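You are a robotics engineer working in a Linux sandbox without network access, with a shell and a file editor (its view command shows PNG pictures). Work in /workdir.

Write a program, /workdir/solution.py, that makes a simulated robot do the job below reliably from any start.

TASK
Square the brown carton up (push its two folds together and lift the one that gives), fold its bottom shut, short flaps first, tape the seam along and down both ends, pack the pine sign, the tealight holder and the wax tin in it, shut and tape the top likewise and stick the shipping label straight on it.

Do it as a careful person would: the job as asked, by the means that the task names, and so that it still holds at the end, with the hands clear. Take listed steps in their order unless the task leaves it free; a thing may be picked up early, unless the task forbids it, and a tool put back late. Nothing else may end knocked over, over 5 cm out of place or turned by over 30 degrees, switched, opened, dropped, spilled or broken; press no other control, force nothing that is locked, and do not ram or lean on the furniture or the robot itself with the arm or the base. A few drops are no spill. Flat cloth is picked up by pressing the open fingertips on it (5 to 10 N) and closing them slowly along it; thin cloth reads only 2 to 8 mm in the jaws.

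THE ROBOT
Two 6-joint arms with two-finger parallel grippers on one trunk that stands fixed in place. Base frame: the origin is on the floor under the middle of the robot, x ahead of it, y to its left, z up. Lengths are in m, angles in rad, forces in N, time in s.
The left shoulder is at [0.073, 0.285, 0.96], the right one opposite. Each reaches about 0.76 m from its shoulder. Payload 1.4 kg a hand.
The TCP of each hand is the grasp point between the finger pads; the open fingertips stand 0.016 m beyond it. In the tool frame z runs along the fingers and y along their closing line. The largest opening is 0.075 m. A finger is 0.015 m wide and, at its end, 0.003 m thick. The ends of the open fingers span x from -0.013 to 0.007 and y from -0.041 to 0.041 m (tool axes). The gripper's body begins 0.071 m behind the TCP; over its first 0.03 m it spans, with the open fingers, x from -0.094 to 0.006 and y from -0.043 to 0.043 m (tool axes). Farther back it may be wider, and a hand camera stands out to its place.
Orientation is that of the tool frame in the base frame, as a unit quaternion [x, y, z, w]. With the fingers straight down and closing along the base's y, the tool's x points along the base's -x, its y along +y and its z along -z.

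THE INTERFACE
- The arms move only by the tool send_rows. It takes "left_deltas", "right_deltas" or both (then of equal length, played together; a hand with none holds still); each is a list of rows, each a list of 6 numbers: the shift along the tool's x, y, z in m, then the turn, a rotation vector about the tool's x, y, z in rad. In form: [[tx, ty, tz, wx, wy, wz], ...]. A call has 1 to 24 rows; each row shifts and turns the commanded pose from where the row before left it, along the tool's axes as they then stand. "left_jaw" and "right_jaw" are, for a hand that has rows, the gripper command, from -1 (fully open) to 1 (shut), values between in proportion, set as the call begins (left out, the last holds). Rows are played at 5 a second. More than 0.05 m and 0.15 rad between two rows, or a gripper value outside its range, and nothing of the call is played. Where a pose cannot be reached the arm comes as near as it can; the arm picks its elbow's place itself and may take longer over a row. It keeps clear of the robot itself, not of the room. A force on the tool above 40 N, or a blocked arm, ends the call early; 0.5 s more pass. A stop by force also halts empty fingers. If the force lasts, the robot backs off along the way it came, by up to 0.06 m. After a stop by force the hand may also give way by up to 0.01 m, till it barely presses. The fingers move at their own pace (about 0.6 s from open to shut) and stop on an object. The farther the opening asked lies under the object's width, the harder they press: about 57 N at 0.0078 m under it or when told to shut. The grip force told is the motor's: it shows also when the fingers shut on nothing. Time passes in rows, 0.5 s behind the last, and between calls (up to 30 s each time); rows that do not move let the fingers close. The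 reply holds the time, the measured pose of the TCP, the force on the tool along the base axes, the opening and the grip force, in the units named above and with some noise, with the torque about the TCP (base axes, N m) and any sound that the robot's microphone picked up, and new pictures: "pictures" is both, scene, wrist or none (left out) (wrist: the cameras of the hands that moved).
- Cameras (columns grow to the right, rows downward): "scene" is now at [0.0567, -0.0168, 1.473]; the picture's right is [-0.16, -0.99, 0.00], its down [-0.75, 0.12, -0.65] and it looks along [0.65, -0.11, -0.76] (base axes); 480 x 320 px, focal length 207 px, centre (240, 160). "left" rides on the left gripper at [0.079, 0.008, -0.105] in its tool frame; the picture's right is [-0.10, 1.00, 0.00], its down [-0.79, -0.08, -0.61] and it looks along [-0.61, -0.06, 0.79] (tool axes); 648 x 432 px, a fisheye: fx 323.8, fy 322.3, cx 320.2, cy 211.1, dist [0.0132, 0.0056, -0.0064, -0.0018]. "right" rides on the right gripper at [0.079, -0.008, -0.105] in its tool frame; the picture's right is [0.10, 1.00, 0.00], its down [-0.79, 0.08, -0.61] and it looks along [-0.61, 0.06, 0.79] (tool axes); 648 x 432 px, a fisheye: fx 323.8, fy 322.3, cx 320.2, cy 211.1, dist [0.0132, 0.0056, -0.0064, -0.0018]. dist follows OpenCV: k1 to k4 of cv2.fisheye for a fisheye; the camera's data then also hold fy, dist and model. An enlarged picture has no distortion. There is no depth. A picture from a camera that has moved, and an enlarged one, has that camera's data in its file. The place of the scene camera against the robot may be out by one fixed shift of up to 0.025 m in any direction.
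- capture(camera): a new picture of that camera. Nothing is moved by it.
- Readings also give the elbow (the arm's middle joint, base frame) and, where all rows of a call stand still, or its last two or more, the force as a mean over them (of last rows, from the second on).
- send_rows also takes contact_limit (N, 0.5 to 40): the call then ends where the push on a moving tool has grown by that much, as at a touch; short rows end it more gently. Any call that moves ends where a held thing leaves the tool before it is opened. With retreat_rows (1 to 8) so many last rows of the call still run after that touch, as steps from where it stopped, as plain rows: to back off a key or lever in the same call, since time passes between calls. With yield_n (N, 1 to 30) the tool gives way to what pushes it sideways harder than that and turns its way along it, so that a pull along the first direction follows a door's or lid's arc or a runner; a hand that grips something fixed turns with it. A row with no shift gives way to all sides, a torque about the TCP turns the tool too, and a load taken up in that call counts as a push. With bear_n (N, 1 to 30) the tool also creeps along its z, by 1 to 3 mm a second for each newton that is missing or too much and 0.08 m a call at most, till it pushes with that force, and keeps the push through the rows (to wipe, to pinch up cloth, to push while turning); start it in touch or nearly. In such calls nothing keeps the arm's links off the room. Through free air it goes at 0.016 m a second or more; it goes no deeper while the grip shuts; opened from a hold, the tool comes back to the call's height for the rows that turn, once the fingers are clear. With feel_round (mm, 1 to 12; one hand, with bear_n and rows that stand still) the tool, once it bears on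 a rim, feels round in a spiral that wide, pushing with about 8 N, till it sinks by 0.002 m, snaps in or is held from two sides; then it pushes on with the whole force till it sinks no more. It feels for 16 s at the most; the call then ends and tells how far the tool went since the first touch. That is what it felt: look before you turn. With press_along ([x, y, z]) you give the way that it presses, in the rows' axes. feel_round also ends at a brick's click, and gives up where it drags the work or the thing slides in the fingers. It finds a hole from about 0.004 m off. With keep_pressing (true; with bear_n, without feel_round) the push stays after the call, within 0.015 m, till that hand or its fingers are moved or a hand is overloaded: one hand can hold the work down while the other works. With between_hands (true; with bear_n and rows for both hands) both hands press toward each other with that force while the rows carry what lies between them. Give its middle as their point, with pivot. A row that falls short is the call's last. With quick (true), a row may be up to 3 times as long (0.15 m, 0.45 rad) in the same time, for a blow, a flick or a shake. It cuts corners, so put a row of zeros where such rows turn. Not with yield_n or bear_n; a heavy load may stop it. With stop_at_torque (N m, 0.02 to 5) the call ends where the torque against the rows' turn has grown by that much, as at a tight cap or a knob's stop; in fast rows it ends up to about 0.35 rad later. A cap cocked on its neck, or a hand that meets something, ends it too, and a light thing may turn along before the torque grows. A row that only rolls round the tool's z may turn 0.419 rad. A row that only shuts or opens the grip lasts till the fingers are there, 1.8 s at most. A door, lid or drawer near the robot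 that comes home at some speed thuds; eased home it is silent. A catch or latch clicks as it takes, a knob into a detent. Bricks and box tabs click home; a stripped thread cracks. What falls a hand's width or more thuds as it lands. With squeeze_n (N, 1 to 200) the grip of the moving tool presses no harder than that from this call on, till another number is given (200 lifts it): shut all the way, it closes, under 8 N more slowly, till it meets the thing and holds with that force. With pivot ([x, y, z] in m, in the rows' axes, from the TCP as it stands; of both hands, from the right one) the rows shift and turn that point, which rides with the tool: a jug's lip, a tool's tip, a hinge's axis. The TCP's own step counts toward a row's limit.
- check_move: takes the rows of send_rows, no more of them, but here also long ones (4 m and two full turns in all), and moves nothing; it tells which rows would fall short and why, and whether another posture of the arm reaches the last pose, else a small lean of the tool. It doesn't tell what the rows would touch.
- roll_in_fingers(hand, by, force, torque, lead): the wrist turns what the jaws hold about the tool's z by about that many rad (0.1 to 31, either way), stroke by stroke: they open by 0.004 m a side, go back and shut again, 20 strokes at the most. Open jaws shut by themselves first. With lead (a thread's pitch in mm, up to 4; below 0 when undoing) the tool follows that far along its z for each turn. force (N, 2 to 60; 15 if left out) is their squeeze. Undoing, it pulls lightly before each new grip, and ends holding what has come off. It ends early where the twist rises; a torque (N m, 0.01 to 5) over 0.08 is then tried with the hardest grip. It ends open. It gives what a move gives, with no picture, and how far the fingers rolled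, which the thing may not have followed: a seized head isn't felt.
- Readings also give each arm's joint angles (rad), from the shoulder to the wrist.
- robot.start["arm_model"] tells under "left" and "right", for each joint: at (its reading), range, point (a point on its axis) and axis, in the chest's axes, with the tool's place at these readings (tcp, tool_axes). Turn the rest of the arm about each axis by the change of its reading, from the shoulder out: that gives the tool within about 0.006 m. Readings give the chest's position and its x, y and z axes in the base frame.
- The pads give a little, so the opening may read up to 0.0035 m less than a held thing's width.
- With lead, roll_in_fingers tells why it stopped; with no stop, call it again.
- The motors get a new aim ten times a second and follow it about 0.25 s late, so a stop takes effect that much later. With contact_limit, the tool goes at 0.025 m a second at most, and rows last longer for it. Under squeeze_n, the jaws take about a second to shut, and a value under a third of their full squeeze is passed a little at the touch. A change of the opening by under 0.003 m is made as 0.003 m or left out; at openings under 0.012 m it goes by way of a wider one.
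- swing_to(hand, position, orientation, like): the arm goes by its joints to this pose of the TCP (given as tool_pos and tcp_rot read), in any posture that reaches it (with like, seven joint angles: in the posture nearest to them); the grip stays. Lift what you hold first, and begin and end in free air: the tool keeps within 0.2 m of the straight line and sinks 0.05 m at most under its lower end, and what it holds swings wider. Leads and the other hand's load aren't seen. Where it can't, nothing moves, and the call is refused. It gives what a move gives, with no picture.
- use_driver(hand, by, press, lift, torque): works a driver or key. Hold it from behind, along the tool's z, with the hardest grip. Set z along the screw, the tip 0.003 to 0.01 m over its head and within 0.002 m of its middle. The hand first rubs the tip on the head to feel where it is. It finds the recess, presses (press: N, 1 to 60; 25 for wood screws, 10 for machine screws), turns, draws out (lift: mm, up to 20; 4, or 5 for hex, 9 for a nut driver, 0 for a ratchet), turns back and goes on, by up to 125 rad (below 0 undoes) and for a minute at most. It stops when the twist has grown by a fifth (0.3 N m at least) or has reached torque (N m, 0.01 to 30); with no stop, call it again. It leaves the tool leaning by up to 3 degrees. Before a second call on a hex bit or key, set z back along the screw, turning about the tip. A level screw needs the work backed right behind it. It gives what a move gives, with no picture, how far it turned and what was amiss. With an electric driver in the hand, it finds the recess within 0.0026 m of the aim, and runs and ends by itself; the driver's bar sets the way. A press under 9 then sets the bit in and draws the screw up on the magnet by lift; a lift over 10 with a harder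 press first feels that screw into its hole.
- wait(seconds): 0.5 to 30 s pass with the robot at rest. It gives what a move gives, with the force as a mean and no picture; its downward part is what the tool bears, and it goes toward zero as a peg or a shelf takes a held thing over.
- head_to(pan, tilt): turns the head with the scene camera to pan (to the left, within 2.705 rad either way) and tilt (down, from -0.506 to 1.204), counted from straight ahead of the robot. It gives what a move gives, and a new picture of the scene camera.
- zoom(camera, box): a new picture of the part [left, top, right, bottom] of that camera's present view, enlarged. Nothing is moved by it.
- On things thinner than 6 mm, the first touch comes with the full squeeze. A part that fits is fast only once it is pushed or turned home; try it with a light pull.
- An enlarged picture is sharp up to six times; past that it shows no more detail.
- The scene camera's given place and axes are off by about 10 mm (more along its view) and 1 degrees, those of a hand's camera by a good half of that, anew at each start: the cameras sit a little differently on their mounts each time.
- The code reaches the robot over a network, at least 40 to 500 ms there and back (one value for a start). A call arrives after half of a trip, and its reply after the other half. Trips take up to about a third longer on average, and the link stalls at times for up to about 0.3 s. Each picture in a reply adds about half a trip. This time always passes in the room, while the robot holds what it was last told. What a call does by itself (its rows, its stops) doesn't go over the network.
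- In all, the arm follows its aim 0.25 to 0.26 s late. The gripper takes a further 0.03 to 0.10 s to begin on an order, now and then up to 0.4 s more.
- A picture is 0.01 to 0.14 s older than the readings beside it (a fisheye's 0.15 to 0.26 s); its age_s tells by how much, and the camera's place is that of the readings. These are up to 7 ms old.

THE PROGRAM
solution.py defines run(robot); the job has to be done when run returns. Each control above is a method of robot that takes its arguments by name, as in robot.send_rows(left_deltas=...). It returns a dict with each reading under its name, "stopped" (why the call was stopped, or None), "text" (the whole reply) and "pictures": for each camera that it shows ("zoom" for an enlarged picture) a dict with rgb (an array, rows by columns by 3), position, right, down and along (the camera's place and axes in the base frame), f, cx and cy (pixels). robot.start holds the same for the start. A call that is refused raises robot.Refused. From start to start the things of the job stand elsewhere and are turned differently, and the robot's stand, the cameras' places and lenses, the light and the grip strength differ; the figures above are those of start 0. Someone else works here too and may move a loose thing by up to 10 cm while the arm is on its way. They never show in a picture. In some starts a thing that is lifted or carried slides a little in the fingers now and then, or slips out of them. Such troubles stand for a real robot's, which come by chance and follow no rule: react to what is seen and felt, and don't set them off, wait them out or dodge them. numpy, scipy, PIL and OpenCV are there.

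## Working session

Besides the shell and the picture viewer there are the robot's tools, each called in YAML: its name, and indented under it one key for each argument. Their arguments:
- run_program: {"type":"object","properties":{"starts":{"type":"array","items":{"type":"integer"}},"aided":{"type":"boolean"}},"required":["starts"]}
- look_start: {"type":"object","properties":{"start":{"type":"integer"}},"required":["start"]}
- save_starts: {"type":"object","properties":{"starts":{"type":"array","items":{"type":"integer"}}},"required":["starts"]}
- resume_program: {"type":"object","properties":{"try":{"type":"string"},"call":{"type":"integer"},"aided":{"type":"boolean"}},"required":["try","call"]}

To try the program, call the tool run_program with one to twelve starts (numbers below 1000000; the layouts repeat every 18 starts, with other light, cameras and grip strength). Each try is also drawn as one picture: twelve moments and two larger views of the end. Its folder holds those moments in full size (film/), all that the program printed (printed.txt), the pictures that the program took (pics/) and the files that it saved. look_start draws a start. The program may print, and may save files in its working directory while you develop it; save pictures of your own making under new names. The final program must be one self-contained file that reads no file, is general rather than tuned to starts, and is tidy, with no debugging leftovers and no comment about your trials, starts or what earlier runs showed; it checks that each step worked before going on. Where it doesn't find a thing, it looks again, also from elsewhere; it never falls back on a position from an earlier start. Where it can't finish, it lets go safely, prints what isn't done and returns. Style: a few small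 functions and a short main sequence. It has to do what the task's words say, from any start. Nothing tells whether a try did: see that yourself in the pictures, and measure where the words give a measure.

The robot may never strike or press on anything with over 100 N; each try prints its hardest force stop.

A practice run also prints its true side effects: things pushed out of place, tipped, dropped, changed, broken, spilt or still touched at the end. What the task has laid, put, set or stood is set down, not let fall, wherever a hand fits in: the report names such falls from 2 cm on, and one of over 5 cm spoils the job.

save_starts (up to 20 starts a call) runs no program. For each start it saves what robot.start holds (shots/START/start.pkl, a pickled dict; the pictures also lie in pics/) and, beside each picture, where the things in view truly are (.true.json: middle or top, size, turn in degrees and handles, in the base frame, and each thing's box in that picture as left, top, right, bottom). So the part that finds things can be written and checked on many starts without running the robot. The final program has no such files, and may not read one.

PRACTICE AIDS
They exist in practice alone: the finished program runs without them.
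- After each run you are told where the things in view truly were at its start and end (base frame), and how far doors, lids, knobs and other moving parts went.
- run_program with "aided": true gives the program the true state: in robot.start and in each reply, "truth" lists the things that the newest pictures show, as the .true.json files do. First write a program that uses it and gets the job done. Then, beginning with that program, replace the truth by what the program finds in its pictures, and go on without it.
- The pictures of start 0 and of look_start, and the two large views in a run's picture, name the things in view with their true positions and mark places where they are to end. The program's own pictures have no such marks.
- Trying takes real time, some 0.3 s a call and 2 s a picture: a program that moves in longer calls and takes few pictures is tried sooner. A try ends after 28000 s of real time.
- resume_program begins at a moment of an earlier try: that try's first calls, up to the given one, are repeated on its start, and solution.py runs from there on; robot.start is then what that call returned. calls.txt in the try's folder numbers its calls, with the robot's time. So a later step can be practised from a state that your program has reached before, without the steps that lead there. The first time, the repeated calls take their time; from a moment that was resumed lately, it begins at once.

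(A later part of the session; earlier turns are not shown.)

```bash
cd /workdir; for s in 1 3 7 9; do echo == $s; grep -v "^ *$" runs/129_start$s/log.txt | sed -n '/STEP 2/,$p' | cut -c1-150 | head -48; done
```

```text
== 1
  59 #38 STEP 2 squaring the carton up
  59 #39 > lay_out
  72 #47 BOX 0 (0.394 0.030) y1 a2
  72 #47 > loosen
  89 #59 came 0.0156 rests 0.0069
 104 #70 came 0.0051 rests -0.0008
 106 #72 BOX 0 (0.383 0.031) y6 a2
 121 #84 came 0.0078 rests -0.0011
 124 #86 BOX 0 (0.374 0.026) y8 a2
 139 #99 came 0.0106 rests -0.0009
Trouble squaring the carton up: the lower layer is not pinned
#100 T square_up>loosen>pin_lower_layer: the lower layer is not pinned
 141 #101 > let_go
 155 #111 BOX 0 (0.367 0.027) y12 a1 ?
 155 #113 > lay_out
 172 #121 BOX 0 (0.392 0.026) y1 a2
 172 #121 > loosen
 186 #130 came 0.0128 rests 0.0068
 201 #140 came 0.0090 rests 0.0019
 201 #141 BOX 0 (0.384 0.027) y4 a2
 222 #151 > push_folds
 222 #152 BOX 0 (0.377 0.033) y3 a2
 239 #161 BOX 0 (0.373 0.058) y-1 a14 TRUE 0 (0.381 0.061) y2 a2
Trouble squaring the carton up: the carton does not open
#161 T square_up>push_folds: the carton does not open
FAILED step 2 #162
== 3
  58 #38 STEP 2 squaring the carton up
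  58 #39 > lay_out
  71 #47 BOX 0 (0.399 0.042) y4 a2
  71 #47 > loosen
  91 #61 came 0.0070 rests 0.0041
  91 #62 BOX 0 (0.382 0.025) y6 a2
 112 #72 > push_folds
 112 #73 BOX 0 (0.353 0.083) y11 a2
 130 #82 BOX 0 (0.357 0.072) y13 a22 TRUE 0 (0.353 0.084) y10 a2 OFF -0 -15 Q 0.88 0.13 0.95
 130 #83 BOX 0 (0.360 0.074) y12 a20 TRUE 0 (0.353 0.084) y10 a2 OFF -0 -15
Trouble squaring the carton up: the carton does not open
#83 T square_up>push_folds: the carton does not open
 130 #84 > let_go
 144 #93 BOX 0 (0.332 0.100) y11 a2 ?
 144 #94 gun err [ 8. -2.  0.] tilt 0
 144 #95 > lay_out
 161 #103 BOX 0 (0.404 0.046) y0 a2
 161 #103 > loosen
 176 #112 came 0.0071 rests 0.0049
 196 #122 > push_folds
 196 #123 BOX 0 (0.405 0.045) y-1 a10 TRUE 0 (0.404 0.047) y-0 a7
 216 #132 BOX 0 (0.409 0.035) y-2 a42
 222 #135 BOX 0 (0.403 -0.092) y-2 a58
 236 #139 BOX 0 (0.395 -0.115) y-0 a64
 236 #139 > press_over
 261 #148 BOX 0 (0.379 -0.073) y-2 a82 TRUE 0 (0.391 0.002) y-2 a51 Q 0.94 0.09 0.91
 261 #149 BOX 0 (0.393 0.000) y-2 a51
 261 #149 > push_folds
 286 #160 BOX 0 (0.402 -0.022) y-1 a69 TRUE 0 (0.396 -0.035) y-2 a75
 291 #163 BOX 0 (0.404 -0.110) y-1 a78 TRUE 0 (0.397 -0.130) y-0 a88
 305 #167 BOX 0 (0.401 -0.127) y2 a84
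 305 #167 > press_over
 328 #176 BOX 0 (0.399 -0.143) y4 a91
 328 #176 STEP 3 standing it bottom up
 328 #177 > stand_up
((0.055, 40, 1), np.float64(0.012013304885908049))
Trouble standing it bottom up: the flap is not between the fingers
#186 T turn_to>stand_up: the flap is not between the fingers
 345 #187 > let_go
 360 #198 gun err [ 8. -2.  0.] tilt 0
 360 #199 > stand_up
((0.035, 40, 1), np.float64(0.012013304885908271))
Trouble standing it bottom up: the flap is not between the fingers
#208 T turn_to>stand_up: the flap is not between the fingers
FAILED step 3 #209
== 7
  59 #39 STEP 2 squaring the carton up
  59 #40 > lay_out
  59 #40 > loosen
  76 #51 came 0.0063 rests 0.0022
  76 #52 BOX 0 (0.458 -0.022) y0 a2
  94 #61 > push_folds
 113 #71 BOX 0 (0.448 -0.029) y4 a31 TRUE 0 (0.462 -0.014) y0 a2 OFF -0 -15 Q 0.87 0.11 0.80
 113 #72 BOX 0 (0.450 -0.028) y4 a30 TRUE 0 (0.462 -0.014) y-0 a2 OFF -0 -15
 118 #75 BOX 0 (0.482 -0.090) y1 a52 TRUE 0 (0.459 -0.046) y1 a2 OFF 0 -19 Q 0.87 -0.00 0.79
 118 #76 BOX 0 (0.458 -0.065) y8 a23 TRUE 0 (0.459 -0.046) y1 a2 OFF 0 -19 Q 0.88 0.12 0.86
Trouble squaring the carton up: the carton is not found
#76 T square_up>push_folds>carton>find_carton: the carton is not found
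 118 #77 > let_go
 131 #86 BOX 0 (0.444 -0.015) y4 a2 ?
 131 #88 > lay_out
 131 #88 > loosen
 152 #100 came 0.0065 rests 0.0024
 152 #101 BOX 0 (0.453 -0.014) y0 a2
 171 #110 > push_folds
 189 #120 BOX 0 (0.446 -0.028) y2 a34 TRUE 0 (0.457 -0.006) y-1 a2 OFF -0 -15 Q 0.87 0.10 0.81
 189 #121 BOX 0 (0.461 -0.015) y5 a12 TRUE 0 (0.457 -0.006) y-1 a2 OFF -0 -15
Trouble squaring the carton up: the carton does not open
#121 T square_up>push_folds: the carton does not open
FAILED step 2 #122
== 9
  62 #38 STEP 2 squaring the carton up
  62 #39 > lay_out
  78 #47 BOX 0 (0.401 0.036) y1 a7 TRUE 0 (0.404 0.037) y1 a2
  78 #47 > loosen
  78 #48 BOX 0 (0.405 0.035) y1 a2
     #48 REACH left [0.543 0.109 0.77 ] [-0.3  1.4  0.2  1.5 -0.4  1.2] [-0.06]
  83 #50 BOX 0 (0.412 0.033) y-0 a2
     #51 REACH left [0.547 0.106 0.765] [-0.3  1.5  0.2  1.4 -0.4  1.2] [-0.06]
     #52 REACH left [0.552 0.103 0.738] [-0.3  1.5  0.2  1.4 -0.4  1.2] [-0.09]
     #53 REACH left [0.552 0.103 0.738] [-0.3  1.5  0.2  1.4 -0.4  1.2] [-0.09]
     #54 REACH left [0.53  0.055 0.736] [-0.4  1.5  0.2  1.4 -0.4  1.2] [-0.09]
  95 #55 came 0.0226 rests 0.0151
     #55 REACH left [0.529 0.053 0.732] [-0.4  1.5  0.2  1.4 -0.4  1.2] [-0.08]
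     #57 REACH left [0.544 0.089 0.76 ] [-0.4  1.5  0.2  1.4 -0.4  1.2] [-0.09]
     #58 REACH left [0.548 0.104 0.738] [-0.3  1.5  0.2  1.4 -0.4  1.2] [-0.06]
     #59 REACH left [0.548 0.104 0.741] [-0.3  1.5  0.2  1.4 -0.4  1.2] [-0.06]
     #60 REACH left [0.548 0.104 0.744] [-0.3  1.5  0.2  1.4 -0.4  1.2] [-0.06]
     #61 REACH left [0.548 0.104 0.747] [-0.3  1.5  0.2  1.4 -0.4  1.2] [-0.06]
     #62 REACH left [0.548 0.104 0.75 ] [-0.3  1.5  0.2  1.4 -0.4  1.2] [-0.06]
     #63 REACH left [0.548 0.104 0.753] [-0.3  1.5  0.2  1.4 -0.4  1.2] [-0.06]
     #64 REACH left [0.548 0.104 0.756] [-0.3  1.5  0.2  1.4 -0.4  1.2] [-0.06]
     #65 REACH left [0.548 0.104 0.759] [-0.3  1.5  0.2  1.4 -0.4  1.2] [-0.06]
     #66 REACH left [0.548 0.104 0.762] [-0.3  1.5  0.2  1.4 -0.4  1.2] [-0.06]
     #67 REACH left [0.548 0.104 0.765] [-0.3  1.5  0.2  1.4 -0.4  1.2] [-0.07]
     #68 REACH left [0.548 0.104 0.765] [-0.3  1.5  0.2  1.4 -0.4  1.2] [-0.07]
     #69 REACH left [0.527 0.057 0.763] [-0.4  1.5  0.2  1.4 -0.4  1.2] [-0.06]
 115 #70 came 0.0044 rests -0.0035
     #70 REACH left [0.525 0.055 0.749] [-0.4  1.5  0.2  1.4 -0.4  1.2] [-0.06]
 118 #72 BOX 0 (0.392 0.020) y4 a2
 135 #85 came 0.0039 rests -0.0039
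 138 #87 BOX 0 (0.380 0.009) y5 a2
 154 #100 came 0.0040 rests -0.0035
Trouble squaring the carton up: the lower layer is not pinned
#101 T square_up>loosen>pin_lower_layer: the lower layer is not pinned
 157 #102 > let_go
 172 #112 BOX 0 (0.373 0.000) y6 a2 ?
 172 #114 > lay_out
 190 #122 BOX 0 (0.404 0.029) y-1 a2
 190 #122 > loosen
 214 #139 came 0.0074 rests -0.0005
 216 #141 BOX 0 (0.398 0.024) y2 a2
 231 #152 came 0.0105 rests 0.0050
 231 #153 BOX 0 (0.406 0.026) y-1 a2
 248 #160 > push_folds
 267 #170 BOX 0 (0.402 0.025) y-1 a21 TRUE 0 (0.402 0.034) y-5 a2 OFF 0 -14
Trouble squaring the carton up: the carton does not open
#170 T square_up>push_folds: the carton does not open
FAILED step 2 #171
```

```bash
cd /workdir && ls runs | head -30 | tr '\n' ' '; for f in e3 e5 e7 e9; do echo "=== $f"; cat dev/$f.py | cut -c1-220; done
```

```text
002_start1 003_start1 004_start1 005_start1 006_start1 007_start1 008_start1 009_start0 010_start0 011_start10 012_start3 013_start10 014_start1 015_start10 016_start1 017_start1 018_start4 019_start1 020_start1 021_start1 022_start1 023_start1 024_start1 025_start1 026_start1 027_start1 028_start1 029_start1 030_start1 031_start1 === e3
def run(robot):
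    g=Rig(robot)
    pic=robot.head_to(pan=0.0,tilt=1.0)['pictures']['scene']
    def look(tag=''):
        r=zoom(robot,'scene',pic,[0.40,-0.03,0.82],80)
        th={t['name']:t for t in r['truth']}; tell(r,tag)
        return th['brown carton inside']
    Z=0.741; up=np.array([0,0,1.])
    g.swing('right',*tip([0.38,-0.2,0.88],DOWN))
    g.swing('left',*tip([0.40,0.17,0.88],DOWN))
    tl,tr=25,38
    t=look(); Y=rot([0,0,1],t['yaw']+90); s=Y[:,1]; c=np.array([*t['top'][:2],Z])+Y[:,0]*0.045
    A=c+0.105*s; C=c-0.255*s
    RL=Y@rot([1,0,0],-tl)@DOWN; RR=Y@rot([1,0,0],tr)@DOWN
    L=lambda d,z=0: tip(A+d*s+z*up,RL)
    Q=lambda d,z=0: tip(C-d*s+z*up,RR)
    g.go(left=L(0.012,0.04),right=Q(0.01,0.04),jaw=1,rest=4)
    g.go(left=(*L(0.012),-3*up),right=(*Q(0.01),-3*up),step=0.008,rest=2)
    g.go(left=(*L(0.003),-6*s-4*up),right=(*Q(0.003),7*s-2*up),step=0.005,rest=1)
    out=[]
    for F in (7,10,13,16,19,22,25,28):
        r=g.go(left=(*L(0.003),-0.85*F*s-4*up),right=(*Q(0.003,0.025),F*s+2*up),step=0.005,rest=2)
        out.append((round(abs(g.last['right_force'][1])),round(g.pose('right')[0][2]*1000)))
        if len(out)>1 and out[-1][1]>out[-2][1]+4: break
        if max(np.linalg.norm(g.pose(h)[0]-g.aim[h][0]) for h in SIDE)>0.03: break
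    print(out); look()
    def arc(a,rr=0.138,o=0.006):
        a=np.radians(a); return tip(c-0.105*s+rr*(-np.cos(a)*s+np.sin(a)*up)+o*(-np.sin(a)*s-np.cos(a)*up)+0.003*up,RR)
    for a in (25,45,65,80,90):
        g.go(left=(*L(0.003),-2*s-4*up),right=(*arc(a),3*s),step=0.006,rest=2); g.show('left'); g.show('right'); look(a)
    for a in (75,60,45,30):
        g.go(left=(*L(0.003),-4*up),right=arc(a),step=0.006,rest=2); g.show('right'); look(a)
=== e5
def run(robot):
    g=Rig(robot)
    pic=robot.head_to(pan=0.1,tilt=1.0)['pictures']['scene']
    def look(tag=None):
        r=zoom(robot,'scene',pic,[0.40,0.08,0.78],70)
        th={t['name']:t for t in r['truth']}
        if tag is not None: tell(r,tag)
        a=[th[n]['now'] for n in ('brown carton left wall','brown carton right wall') if n in th]
        return th['brown carton inside'],(a[0] if a else 180-th['brown carton back wall']['now'])
    Z=0.741; up=np.array([0,0,1.])
    g.swing('right',*tip([0.38,-0.1,0.88],DOWN))
    g.swing('left',*tip([0.40,0.25,0.88],DOWN))
    HOME=0.255
    for mode,tl,tr in [('load',12,12),('load',20,12),('load',20,25),('load',20,35),('load',12,35),('load',25,45),('load',25,0),('load',5,5),('roll',20,25),('roll',20,12),('lift',20,35),('lift',20,45)]:
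        t,_=look(); Y=rot([0,0,1],t['yaw']+90); s=Y[:,1]; c=np.array([*t['top'][:2],Z])+Y[:,0]*0.045
        A=c+0.105*s; C=c-0.255*s
        RL=Y@rot([1,0,0],-tl)@DOWN; RR=Y@rot([1,0,0],tr)@DOWN
        L=lambda d,z=0: tip(A+d*s+z*up,RL)
        Q=lambda d,z=0,r=0: tip(C-d*s+z*up,Y@rot([1,0,0],tr-r)@DOWN)
        sh=HOME-A[1]
        g.go(left=L(0.012+max(sh,0),0.04),right=Q(0.012+max(-sh,0),0.04),jaw=1,rest=2)
        g.go(left=(*L(0.012+max(sh,0)),-2*up),right=(*Q(0.012+max(-sh,0)),-2*up),step=0.012,rest=1)
        A=A+sh*s; C=C+sh*s
        g.go(left=(*L(0.003),-3*s-2*up),right=(*Q(0.003),3*s-2*up),step=0.008,rest=1)
        out=[]; h0=0 if mode!='lift' else 0.02
        seq=[(10,h0,0),(18,h0,0),(18,0.02,0),(18,0.04,0),(24,0.04,0),(24,0.06,0)]
        if mode=='roll': seq=[(10,0,0),(18,0,0),(18,0.02,8),(18,0.04,16),(24,0.04,16),(24,0.06,24)]
        for F,z,r in seq:
            g.go(left=(*L(0.003),-F*s-(2+F*z/0.36)*up),right=(*Q(0.003-z*z/0.72,z,r),F*s+(F*z/0.36)*up),step=0.006,rest=2)
            a=look()[1]
            out.append((F,z,round(-g.last['left_force'][1]),round(g.last['right_force'][1]),a))
            if a>8 or max(np.linalg.norm(g.pose(h)[0]-g.aim[h][0]) for h in SIDE)>0.04: break
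        print(mode,tl,tr,out,[np.round((g.pose(h)[0]-g.aim[h][0])*1000).astype(int).tolist() for h in SIDE])
        g.go(left=(*L(0.003),-2*s-2*up),right=(*Q(0.003,z,r),2*s),step=0.01)
        g.go(left=L(0.012),right=Q(0.012,0.005),step=0.01)
        g.go(left=L(0.012,0.04),right=Q(0.012,0.04))
=== e7
def run(robot):
    g=Rig(robot)
    pic=robot.head_to(pan=0.1,tilt=1.0)['pictures']['scene']
    def look(tag=None):
        r=zoom(robot,'scene',pic,[0.40,0.08,0.78],70)
        th={t['name']:t for t in r['truth']}
        if tag is not None: tell(r,tag)
        a=[th[n]['now'] for n in ('brown carton left wall','brown carton right wall') if n in th]
        return th['brown carton inside'],(a[0] if a else 180-th['brown carton back wall']['now'])
    Z=0.741; up=np.array([0,0,1.])
    HOME=0.255
    for tl,tr in [(20,5),(12,12),(20,20),(5,40),(25,35)]:
        g.swing('right',*tip([0.38,-0.1,0.85],DOWN))
        g.swing('left',*tip([0.40,0.25,0.85],DOWN))
        t,_=look(); Y=rot([0,0,1],t['yaw']+90); s=Y[:,1]; c=np.array([*t['top'][:2],Z])+Y[:,0]*0.045
        A=c+0.105*s; C=c-0.255*s
        RL=Y@rot([1,0,0],-tl)@DOWN; RR=Y@rot([1,0,0],tr)@DOWN
        L=lambda d,z=0: tip(A+d*s+z*up,RL)
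        Q=lambda d,z=0: tip(C-d*s+z*up,RR)
        sh=HOME-A[1]
        g.go(left=L(0.012+max(sh,0),0.04),right=Q(0.012+max(-sh,0),0.04),jaw=1,rest=2)
        g.go(left=(*L(0.012+max(sh,0)),-1*up),right=(*Q(0.012+max(-sh,0)),-1*up),step=0.012,rest=1)
        A=A+sh*s; C=C+sh*s
        g.go(left=(*L(0.003),-3*s-1*up),right=(*Q(0.003),3*s-1*up),step=0.008,rest=1)
        g.go(left=(*L(0.003),-10*s-1*up),right=(*Q(0.003,0.015),10*s),step=0.008,rest=1)
        for k in range(3):
            d=RR.T@up*0.0008
            try:
                g.last=robot.send_rows(left_deltas=[[0]*6]*12,right_deltas=[[*map(float,d),0,0,0]]*12,bear_n=30,between_hands=True)
            except robot.Refused as e:
                print('REF',e); break
            print(tl,tr,k,g.last['time'],g.last['left_force'],g.last['right_force'],g.last['left_tool_pos'],g.last['right_tool_pos'],g.last['stopped'],[l for l in g.last['text'].split('\n') if not l.startswith(('time','l
            if g.last['stopped'] or look()[1]>8: break
        for h,d in(('right',-1),('left',1)):
            p,R=g.pose(h); g.swing(h,p+d*0.015*s,R)
        g.go(left=L(0.02,0.06),right=Q(0.02,0.06))
=== e9
import pickle
def run(robot):
    g=Rig(robot)
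    robot.head_to(pan=0.0,tilt=1.2)
    for p,R in [([0.40,-0.1,0.92],DOWN),([0.42,-0.2,0.90],rot([0,0,1],-70)@rot([0,1,0],-20)@DOWN)]:
        g.swing('right',p,R); robot.capture(camera='right')
    p,R=look_pose('left',np.array([0.42,0.22,1.02]),[0.1,-0.05,0.85],[0,0,1]); print(joints('left',p,R))
    for R in [rot([0,0,1],a)@DOWN for a in (-120,80)]:
        print(joints('left',np.array([0.40,0.1,0.95]),R))
        try: g.swing('left',[0.40,0.1,0.95],R); robot.capture(camera='left')
        except robot.Refused as e: print(e)
    g.swing('right',[0.3,-0.45,0.98],DOWN)
    g.swing('left',[0.40,0.1,0.98],DOWN)
    out=[]
    for name,R in [('down',DOWN),('p45',rot([0,1,0],-45)@DOWN),('p25roll',rot([0,1,0],-25)@rot([0,0,1],90)@DOWN),('p25roll-',rot([0,1,0],-25)@rot([0,0,1],-90)@DOWN)]:
        for z in (0.76,0.86,0.96):
            for y in (0.0,0.1,0.2,0.3):
                p0,R0=g.cmd['left']; a=np.array([0.42,y,z]); rows=[[*(R0.T@(a-p0)),*Rot.from_matrix(R0.T@R).as_rotvec()]]+[[*(R.T@[-0.015,0,0]),0,0,0]]*22
                r=robot.check_move(left_deltas=[[float(v) for v in q] for q in rows])
                print(name,z,y,r['text'][:230].replace('\n',' | '))
```

```bash
cd /workdir && for r in runs/0{05,06,07,08,14,16,17}_*; do echo "== $r"; head -c 2300 $r/printed.txt | cut -c1-260; echo; done
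```

```text
== runs/005_start1
(array([-0.5179,  0.6107,  1.9392, -0.9791, -1.0529, -0.9273]), np.float64(0.4831434461250417))
 left t 6.2 pos [ 0.4023 -0.0771  0.9834] err [2.3 2.9 3.4] [ 0.4 -0.   1.6] F [-5.4, 4.1, 2.1] gap 0.075
(array([-0.5984,  0.4405,  2.1856, -1.0554, -0.9724,  0.6435]), np.float64(0.48064297810217305))
 left t 10.5 pos [ 0.4012 -0.0805  0.9651] err [  1.2  -0.5 -14.9] [ 1.3  2.8 -0.7] F [6.9, -3.7, -3.8] gap 0.075
(array([-0.5984,  0.4405,  2.1856, -1.0554, -0.9724,  0.6435]), np.float64(0.48064297810217305))
 left t 12.6 pos [ 0.4009 -0.0803  0.966 ] err [  0.9  -0.3 -14. ] [ 1.3  2.2 -0.7] F [6.9, -4.1, -3.4] gap 0.0
(array([-0.5179,  0.6107,  1.9392, -0.9791, -1.0529, -0.9273]), np.float64(0.4831434461250417))
 left t 16.9 pos [ 0.3976 -0.0804  0.9858] err [-2.4 -0.4  5.8] [-0.2 -1.8  0.6] F [-7.8, 3.9, 1.5] gap 0.0

== runs/006_start1
 l t 2.1 pos [0.417 0.189 0.892] err [-10  13  -4] [3.5 2.7 3.3] F [-8  2 -1] gap 0.075
 r t 3.3 pos [ 0.415 -0.238  0.895] err [-12  -2   0] [-1.5  0.6  3. ] F [-8  0 -2] gap 0.075
 l t 5.1 pos [0.427 0.175 0.784] err [ 0  4 -1] [ 1.1 -0.   0.6] F [0 2 3] gap 0.0
 r t 5.1 pos [ 0.424 -0.232  0.784] err [-3 -1 -1] [-0.9  0.3  0.2] F [ 1 -1  2] gap 0.0
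 l t 7.0 pos [0.428 0.174 0.76 ] err [1 3 8] [ 1.  -0.4  0.6] F [0 2 8] gap 0.0
 r t 7.0 pos [ 0.426 -0.232  0.756] err [-1 -1  4] [-0.8  0.1  0.2] F [1 0 6] gap 0.0
   TRUE  in[0.385, 0.045, 0.818] y-90 rw=2 lw=2 rbf=0 bw=178 lbf=0 ltf=0 bbf=0 btf=0 fbf=0
 l t 9.5 pos [0.43  0.15  0.755] err [3 5 1] [ 1.1 -0.8  0.1] F [-8  3  3] gap 0.0
 r t 9.5 pos [ 0.426 -0.228  0.756] err [ -1 -28   2] [-4.9  0.2 -0.7] F [-2 -8  5] gap 0.0
   TRUE  in[0.386, 0.045, 0.818] y-90 lw=2 rw=2 lbf=0 ltf=0 bw=178 rbf=0 fbf=0 ftf=0 bbf=0 btf=0
 l t 11.5 pos [0.43  0.151 0.755] err [3 6 1] [ 1.5 -0.9  0.2] F [-9  4  4] gap 0.0
 r t 11.5 pos [ 0.423 -0.213  0.766] err [ -4 -14 -12] [-3.4  0.8 -0.2] F [-1 -4 -5] gap 0.0
   TRUE 10 in[0.386, 0.048, 0.821] y-90 lw=2 rw=2 bw=178 rbf=0 lbf=0 ltf=0 bbf=0 fbf=0 ftf=0 btf=0
 l t 14.0 pos [0.43  0.152 0.755] err [3 6 1] [ 1.5 -0.9  0.3] F [-8  3  4] gap 0.0
 r t 14.0 pos [ 0.425 -0.209  0.804] err [ -2 -21 -11] [-4.4  1.  -0.4] F [ 0 -6 -5] gap 0.0
   TRUE 25 in[0.387, 0.056, 0.831] y-90 lw=2 rw=2 bw=178 rbf=0 lbf=0 ltf=0 bbf=0 fbf=0 ftf=0 btf=0
 l t 16.8 pos [0.43  0.152 0.755] err [3 6 1] [ 1.6 -0.8  0.4] F [-9  5  4] gap 0.0
 r t 16.8 pos [ 0.424 -0.2    0.845] err [ -3 -39 -13] [-7.9  1.1 -0.5] F [ -1 -10  -3] gap 0.0
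   TRUE 45 in[0.387, 0.067, 0.842] y-90 lw=2 rw=2 bw=178 lbf=0 rbf=0 ltf=0 fbf=0 bbf=0 ftf=0 btf=0
 l t 19.6 pos [0.431 0.153 0.755] err [4 7 1] [ 1.8 -0.8  0.4] F [-6  6  4] gap 0.0
 r t 19.6 pos [ 0.423 -0.187  0.874] err [ -4 -65 -14] [-13.3   1.6  -0.6] F [ -1 -15  -1] gap 0.0
   TRUE 65 in[0.387, 0.077, 0.849] y-90 lw=2 rw=2 bw=178 lbf=0 rbf=0 ltf=0 fbf=0 bbf=0 ftf=0 btf=0
 l t 21.9 pos [0.431 0.155 0.754] err [ 4 10  0] [ 2.2 -0.8  0.4] F [-7  6  5] gap 0.0
 r t 21.9 pos [ 0.421 -0.176  0.893] err [ -6 -87  -6] [-17.5   1.7  -1. ] F [ -8 -21   4] gap 0.0
   TRUE 80 in[0.387, 0.086, 0.853] y-91 lw=2 rw=2 bw=178 lbf=0 rbf=0 ltf=0 fbf=0 bbf=0 ftf=0 btf=0
 l t 23.7 pos [0.43

== runs/007_start1
 l t 7.0 pos [0.429 0.168 0.756] err [2 2 3] [ 0.9 -0.8  0.4] F [1 1 3] gap 0.0
 r t 7.0 pos [ 0.426 -0.229  0.756] err [-2 -1  4] [-0.7  0.2  0. ] F [ 1 -1  6] gap 0.0
 l t 9.0 pos [0.428 0.142 0.76 ] err [ 1 -9  3] [-1.8 -0.7 -0.4] F [-9  8  3] gap 0.0
 r t 9.0 pos [ 0.424 -0.216  0.759] err [-3  5  2] [1.1 0.4 0.3] F [-2 -4 -1] gap 0.0
   TRUE 5 in[0.385, 0.041, 0.819] y-90 lw=2 rw=2 bw=178 rbf=-0 lbf=0 ltf=0 bbf=0 fbf=0 ftf=0 btf=0
 l t 11.0 pos [0.429 0.139 0.76 ] err [  2 -12   3] [-2.2 -0.8 -0.4] F [-9 15  3] gap 0.0
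 r t 11.0 pos [ 0.425 -0.214  0.759] err [-2  7  2] [1.6 0.4 0.4] F [ -6 -12  -1] gap 0.0
   TRUE 12 in[0.385, 0.042, 0.819] y-90 lw=2 rw=2 bw=178 rbf=-0 lbf=0 ltf=0 bbf=0 fbf=0 ftf=0 btf=0
 l t 13.1 pos [0.43  0.136 0.76 ] err [  3 -15   3] [-2.6 -1.  -0.4] F [-5 19  3] gap 0.0
 r t 13.1 pos [ 0.425 -0.212  0.759] err [-2  9  3] [1.9 0.4 0.5] F [ -2 -18  -2] gap 0.0
   TRUE 20 in[0.385, 0.042, 0.819] y-90 lw=2 rw=2 bw=178 rbf=-0 lbf=0 ltf=0 bbf=0 fbf=0 ftf=0 btf=0
 l t 15.1 pos [0.43  0.134 0.76 ] err [  3 -17   4] [-3.  -1.2 -0.4] F [-8 27  2] gap 0.0
 r t 15.1 pos [ 0.425 -0.21   0.76 ] err [-2 12  3] [2.2 0.4 0.7] F [ -1 -25  -2] gap 0.0
   TRUE 28 in[0.385, 0.042, 0.819] y-90 lw=2 rw=2 bw=178 rbf=-0 lbf=0 ltf=0 bbf=0 fbf=0 ftf=0 btf=0
TEXT ['stops so far: 1', 'stopped in row 5 (right hand): the arm was blocked (hand on something outside); the commanded pose is now the measured one']
STOP stopped in row 5 (right hand): the arm was blocked (hand on something outside); the commanded pose is now the measured one
 l t 16.7 pos [0.429 0.141 0.76 ] err [0 0 0] [0. 0. 0.] F [1 1 0] gap 0.0
 r t 16.7 pos [ 0.424 -0.216  0.759] err [0 0 0] [0. 0. 0.] F [ 0 -3 -1] gap 0.0
   TRUE 34 in[0.385, 0.042, 0.819] y-90 lw=2 rw=2 bw=178 rbf=-0 lbf=0 ltf=0 bbf=0 fbf=0 ftf=0 btf=0
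TEXT ['stops so far: 2', 'stopped in row 16 (right hand): the arm was blocked (hand on something outside); the commanded pose is now the measured one']
STOP stopped in row 16 (right hand): the arm was blocked (hand on something outside); the commanded pose is now the measured one
 l t 20.4 pos [0.429 0.14  0.76 ] err [0 0 0] [0. 0. 0.] F [2 2 2] gap 0.0
 r t 20.4 pos [ 0.423 -0.215  0.772] err [0 0 0] [0. 0. 0.] F [ 0 -2  0] gap 0.0
   TRUE 0.015 in[0.385, 0.045, 0.822] y-90 lw=2 

== runs/008_start1
(array([-0.6418,  0.1339,  2.5652, -0.0687,  0.3505, -0.5493]), np.float64(0.48879138194460703))
TEXT ["left hand out of reach, approached as far as the arm can: row 4 (row 4: the arm would meet the robot's body; short by 0.012 m and 0.0 rad)"]
 l t 4.1 pos [0.317 0.153 0.808] err [-3  3  8] [ 0.6  1.5 -0. ] F [1 1 3] gap 0.075
(array([-0.5747,  0.0945,  2.6168, -0.1011,  0.3171, -0.4878]), np.float64(0.4372006423162538))
 l t 5.6 pos [0.321 0.17  0.81 ] err [ 1  0 10] [0.1 0.1 0. ] F [ 4 -5 -1] gap 0.075
(array([-1.0106,  0.5333,  1.9476,  0.3046,  0.5074, -0.9173]), np.float64(1.0286030980799497))
 l t 8.4 pos [ 0.322 -0.02   0.814] err [ 2  0 14] [-0.1  0.1 -0. ] F [-2  7  2] gap 0.075
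(array([ 0.4215,  0.0252,  2.7025, -0.1546, -0.2369,  0.352 ]), np.float64(0.351537038522058))
TEXT ["right hand out of reach, approached as far as the arm can: row 4 (row 4: the arm would meet the robot's body; short by 0.012 m and 0.0 rad)"]
 r t 11.9 pos [ 0.309 -0.218  0.807] err [-11  -8   7] [-1.5  3.4  0.1] F [ 1 -2 14] gap 0.075
(array([ 0.1967, -0.0341,  2.7702, -0.1963, -0.1123,  0.1618]), np.float64(0.2837689791504938))
 r t 13.7 pos [ 0.32  -0.26   0.809] err [0 0 9] [0.  0.4 0.3] F [ 6  2 -1] gap 0.075
(array([ 0.2804,  0.459 ,  2.0481,  0.531 ,  0.1408, -0.934 ]), np.float64(1.0049611376899141))
 r t 17.6 pos [ 0.383 -0.22   0.803] err [ 3  0 13] [ 0.2 -0.3 -0.1] F [-6 -3  0] gap 0.075

== runs/014_start1
   TRUE start in[0.385, 0.045, 0.818] y-90 rbf=-0.0 rw=2.0 bbf=0.0 bw=178.0 lbf=0.0 btf=0.0 fbf=0.0 lw=2.0 ltf=0.0
(array([-1.063 ,  0.6117,  2.1008,  0.2061,  0.3782,  0.5507]), np.float64(0.9532265007915743))
 l t 7.8 pos [0.275 0.044 0.759] err [-8  2  4] [0.2 1.5 0. ] F [-3 -1 11] gap 0.0
 r t 7.8 pos [ 0.422 -0.229  0.756] err [-5  1  1] [0.3 0.6 0.3] F [0 0 5] gap 0.0
 l t 8.9 pos [0.276 0.044 0.76 ] err [-7  1 -1] [0.1 1.4 0. ] F [-2  1  0] gap 0.0
 l t 11.1 pos [0.302 0.042 0.763] err [-2  0  2] [ 0.   0.5 -0. ] F [-4  6  4] gap 0.0
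 l t 12.8 pos [0.301 0.042 0.762] err [-3 -1  2] [-0.2  0.9 -0.1] F [-5  5 11] gap 0.0
   TRUE pinned in[0.391, 0.044, 0.818] y-91 fbf=-0.1 lbf=0.1 rw=2.0 rbf=-0.0 bw=178.0 lw=2.0 bbf=0.0 btf=0.0 ltf=0.0 ftf=0.0
 r t 14.5 pos [ 0.422 -0.225  0.756] err [ -5 -11   1] [-0.3  1.5 -1. ] F [ 6 -7  2] gap 0.0
 r t 16.7 pos [ 0.427 -0.215  0.779] err [ -6  -3 -10] [-0.7  1.4 -0.1] F [ 0 -2 -5] gap 0.0
   TRUE 15 in[0.393, 0.045, 0.819] y-90 fbf=-0.1 lbf=0.1 rw=9.5 rbf=-0.0 bw=170.5 lw=9.5 bbf=0.0 btf=0.0 ltf=0.0 ftf=0.0
 r t 19.1 pos [ 0.432 -0.208  0.812] err [ -1  -9 -13] [-1.3  0.6 -0.2] F [-1 -3 -7] gap 0.0
   TRUE 30 in[0.379, 0.048, 0.834] y-87 fbf=-0.2 lbf=1.1 rw=13.4 bw=166.6 rbf=-0.0 lw=13.4 bbf=0.0 btf=0.0 ltf=0.0 ftf=0.0
 r t 21.5 pos [ 0.434 -0.21   0.792] err [1 1 2] [-0.3 -0.4  0.1] F [ 1 -1  3] gap 0.0
   TRUE 15 in[0.397, 0.049, 0.818] y-87 fbf=-0.0 lbf=0.4 rw=2.0 rbf=-0.0 bw=178.0 lw=2.0 bbf=0.1 btf=0.1 ltf=0.1 ftf=0.3
 r t 23.8 pos [ 0.432 -0.213  0.767] err [-1  2  7] [ 0.3  0.4 -0. ] F [0 1 5] gap 0.0
   TRUE 3 in[0.397, 0.049, 0.819] y-87 fbf=-0.1 lbf=0.4 rw=2.0 rbf=-0.0 bw=178.0 bbf=0.1 lw=2.0 btf=0.1 ltf=0.1 ftf=0.3
 r t 26.6 pos [ 0.431 -0.194  0.817] err [-2  0 -6] [ 0.4  1.  -0.3] F [-1  0 -4] gap 0.0
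   TRUE 30 in[0.397, 0.049, 0.818] y-87 fbf=-0.1 lbf=0.4 rw=2.0 rbf=-0.0 bw=178.0 lw=2.0 bbf=0.1 btf=0.1 ltf=0.1 ftf=0.3
 r t 29.0 pos [ 0.432 -0.165  0.854] err [-1 -1 -8] [-0.2  0.8 -0.3] F [ 0 -1 -5] gap 0.0
   TRUE 50 in[0.397, 0.049, 0.818] y-87 fbf=-0.1 lbf=0.4 rw=2.0 bw=178.0 rbf=-0.0 lw=2.0 bbf=0.1 btf=0.1 ltf=0.1 ftf=0.3
 r t 31.5 pos [ 0.432 -0.125  0.878] err [-1 -2 -9] [-0.3  1.  -0.2] F [ 0 -2 -4] gap 0.0
   TRUE 70 in[0.397, 0.049, 0.818] y-87 fbf=-0.1 lbf=0.4 bw=178.0 lw=2.0 rw=2.0 bbf=0.1 rbf

== runs/016_start1
   TRUE start in[0.385, 0.045, 0.818] y-90 rbf=-0.0 rw=2.0 bbf=0.0 bw=178.0 lbf=0.0 btf=0.0 fbf=0.0 lw=2.0 ltf=0.0
 l t 12.9 pos [0.301 0.082 0.761] err [-3 -1  1] [-0.2  0.7 -0.2] F [-4  3 15] gap 0.0
   TRUE pinned in[0.39, 0.045, 0.819] y-92 lbf=0.0 fbf=-0.1 rw=2.0 bw=178.0 rbf=-0.0 lw=2.0 bbf=0.0 btf=0.0 ltf=0.0 ftf=0.0
 r t 14.4 pos [ 0.42  -0.216  0.757] err [-7  2  2] [1.2 1.4 0.1] F [ 4 -8  1] gap 0.0
 r t 16.3 pos [ 0.424 -0.213  0.777] err [-8  3 -7] [1.1 1.9 0. ] F [ 0 -6 -5] gap 0.0
   TRUE 12 in[0.391, 0.046, 0.819] y-91 lbf=0.0 fbf=-0.1 rw=9.3 bw=170.7 rbf=-0.0 lw=9.3 bbf=0.0 btf=0.0 ltf=0.0 ftf=0.0
 r t 18.6 pos [ 0.426 -0.205  0.807] err [-6  2 -6] [1.1 1.8 0. ] F [ 0 -5 -6] gap 0.0
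   TRUE 24 in[0.392, 0.047, 0.819] y-91 lbf=0.0 fbf=-0.1 rw=21.3 bw=158.7 rbf=-0.0 lw=21.3 bbf=0.0 btf=0.0 ltf=0.0 ftf=0.0
 r t 21.0 pos [ 0.432 -0.186  0.841] err [ 0  1 -8] [0.7 0.4 0.3] F [ 2 -5 -6] gap 0.0
   TRUE 40 in[0.39, 0.05, 0.821] y-89 lbf=0.0 fbf=1.7 rw=34.0 bw=146.0 rbf=-0.5 lw=34.0 bbf=2.6 btf=0.0 ltf=0.0 ftf=0.0
 r t 23.4 pos [ 0.448 -0.172  0.857] err [ 17 -29 -19] [-5.6 -2.8 -1.4] F [ 2 -8 -7] gap 0.0
   TRUE 60 in[0.389, 0.058, 0.829] y-84 lbf=0.2 fbf=1.8 rw=34.4 bw=145.6 rbf=-0.9 lw=34.4 bbf=2.8 btf=0.0 ltf=0.0 ftf=0.0
 r t 25.9 pos [ 0.453 -0.129  0.88 ] err [ 21 -31 -14] [-5.7 -3.2 -2.1] F [-3 -9 -2] gap 0.0
   TRUE 80 in[0.379, 0.11, 0.853] y-81 fbf=3.2 lbf=-1.5 rw=24.0 rbf=-2.3 bw=156.0 bbf=4.1 lw=24.0 btf=0.0 ftf=-0.0 ltf=0.0
 r t 27.7 pos [ 0.468 -0.11   0.892] err [ 36 -36  -6] [-6.  -6.8 -3. ] F [ -3 -12   0] gap 0.0
   TRUE 90 in[0.376, 0.114, 0.855] y-75 fbf=4.9 lbf=-2.6 rw=29.2 rbf=-2.4 bw=150.8 bbf=4.7 lw=29.2 btf=0.0 ftf=-0.0 ltf=0.0
 r t 29.8 pos [ 0.435 -0.115  0.885] err [ 3 -5 -6] [-0.1  0.1 -0.3] F [10  0 -1] gap 0.0
   TRUE 75 in[0.396, 0.118, 0.828] y-84 fbf=1.1 lbf=-1.0 bbf=0.6 lw=7.2 rw=7.2 bw=172.8 rbf=0.0 btf=0.1 ftf=0.2 ltf=0.1
 r t 31.8 pos [ 0.428 -0.142  0.871] err [-4  2 -5] [-0.1  1.1  0.2] F [5 2 2] gap 0.0
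   TRUE 60 in[0.396, 0.118, 0.828] y-84 fbf=1.1 lbf=-1.0 bbf=0.6 lw=7.2 rw=7.2 rbf=0.0 bw=172.8 btf=0.1 ftf=0.2 ltf=0.1
 r t 33.8 pos [ 0.431 -0.17   0.856] err [-1  2  4] [ 0.1 -0.1  0.2] F [0 0 4] gap 0.0
   TRUE 45 in[0.396, 0.118, 0.828] y-84 fbf=1.1 lbf=-1.0 bbf=0.6 lw=7.2 rw=7.2 rbf=0.0 bw=172.8 btf=0.1 ftf

== runs/017_start1
(np.float64(0.7350946617092928), np.float64(4.4505895925855405)) [0.5239 0.2287 0.8699]
Traceback (most recent call last):
  File "solution.py", line 129, in run
    best=max((joints('left',*look_pose(np.array(eye),tg,[np.cos(a),np.sin(a),0]))[1]-0*abs(a),a) for a in np.radians(range(0,360,15)) if look_pose(np.array(eye),tg,[np.cos(a),np.sin(a),0])[0][2]>0.85)
ValueError: max() iterable argument is empty
```

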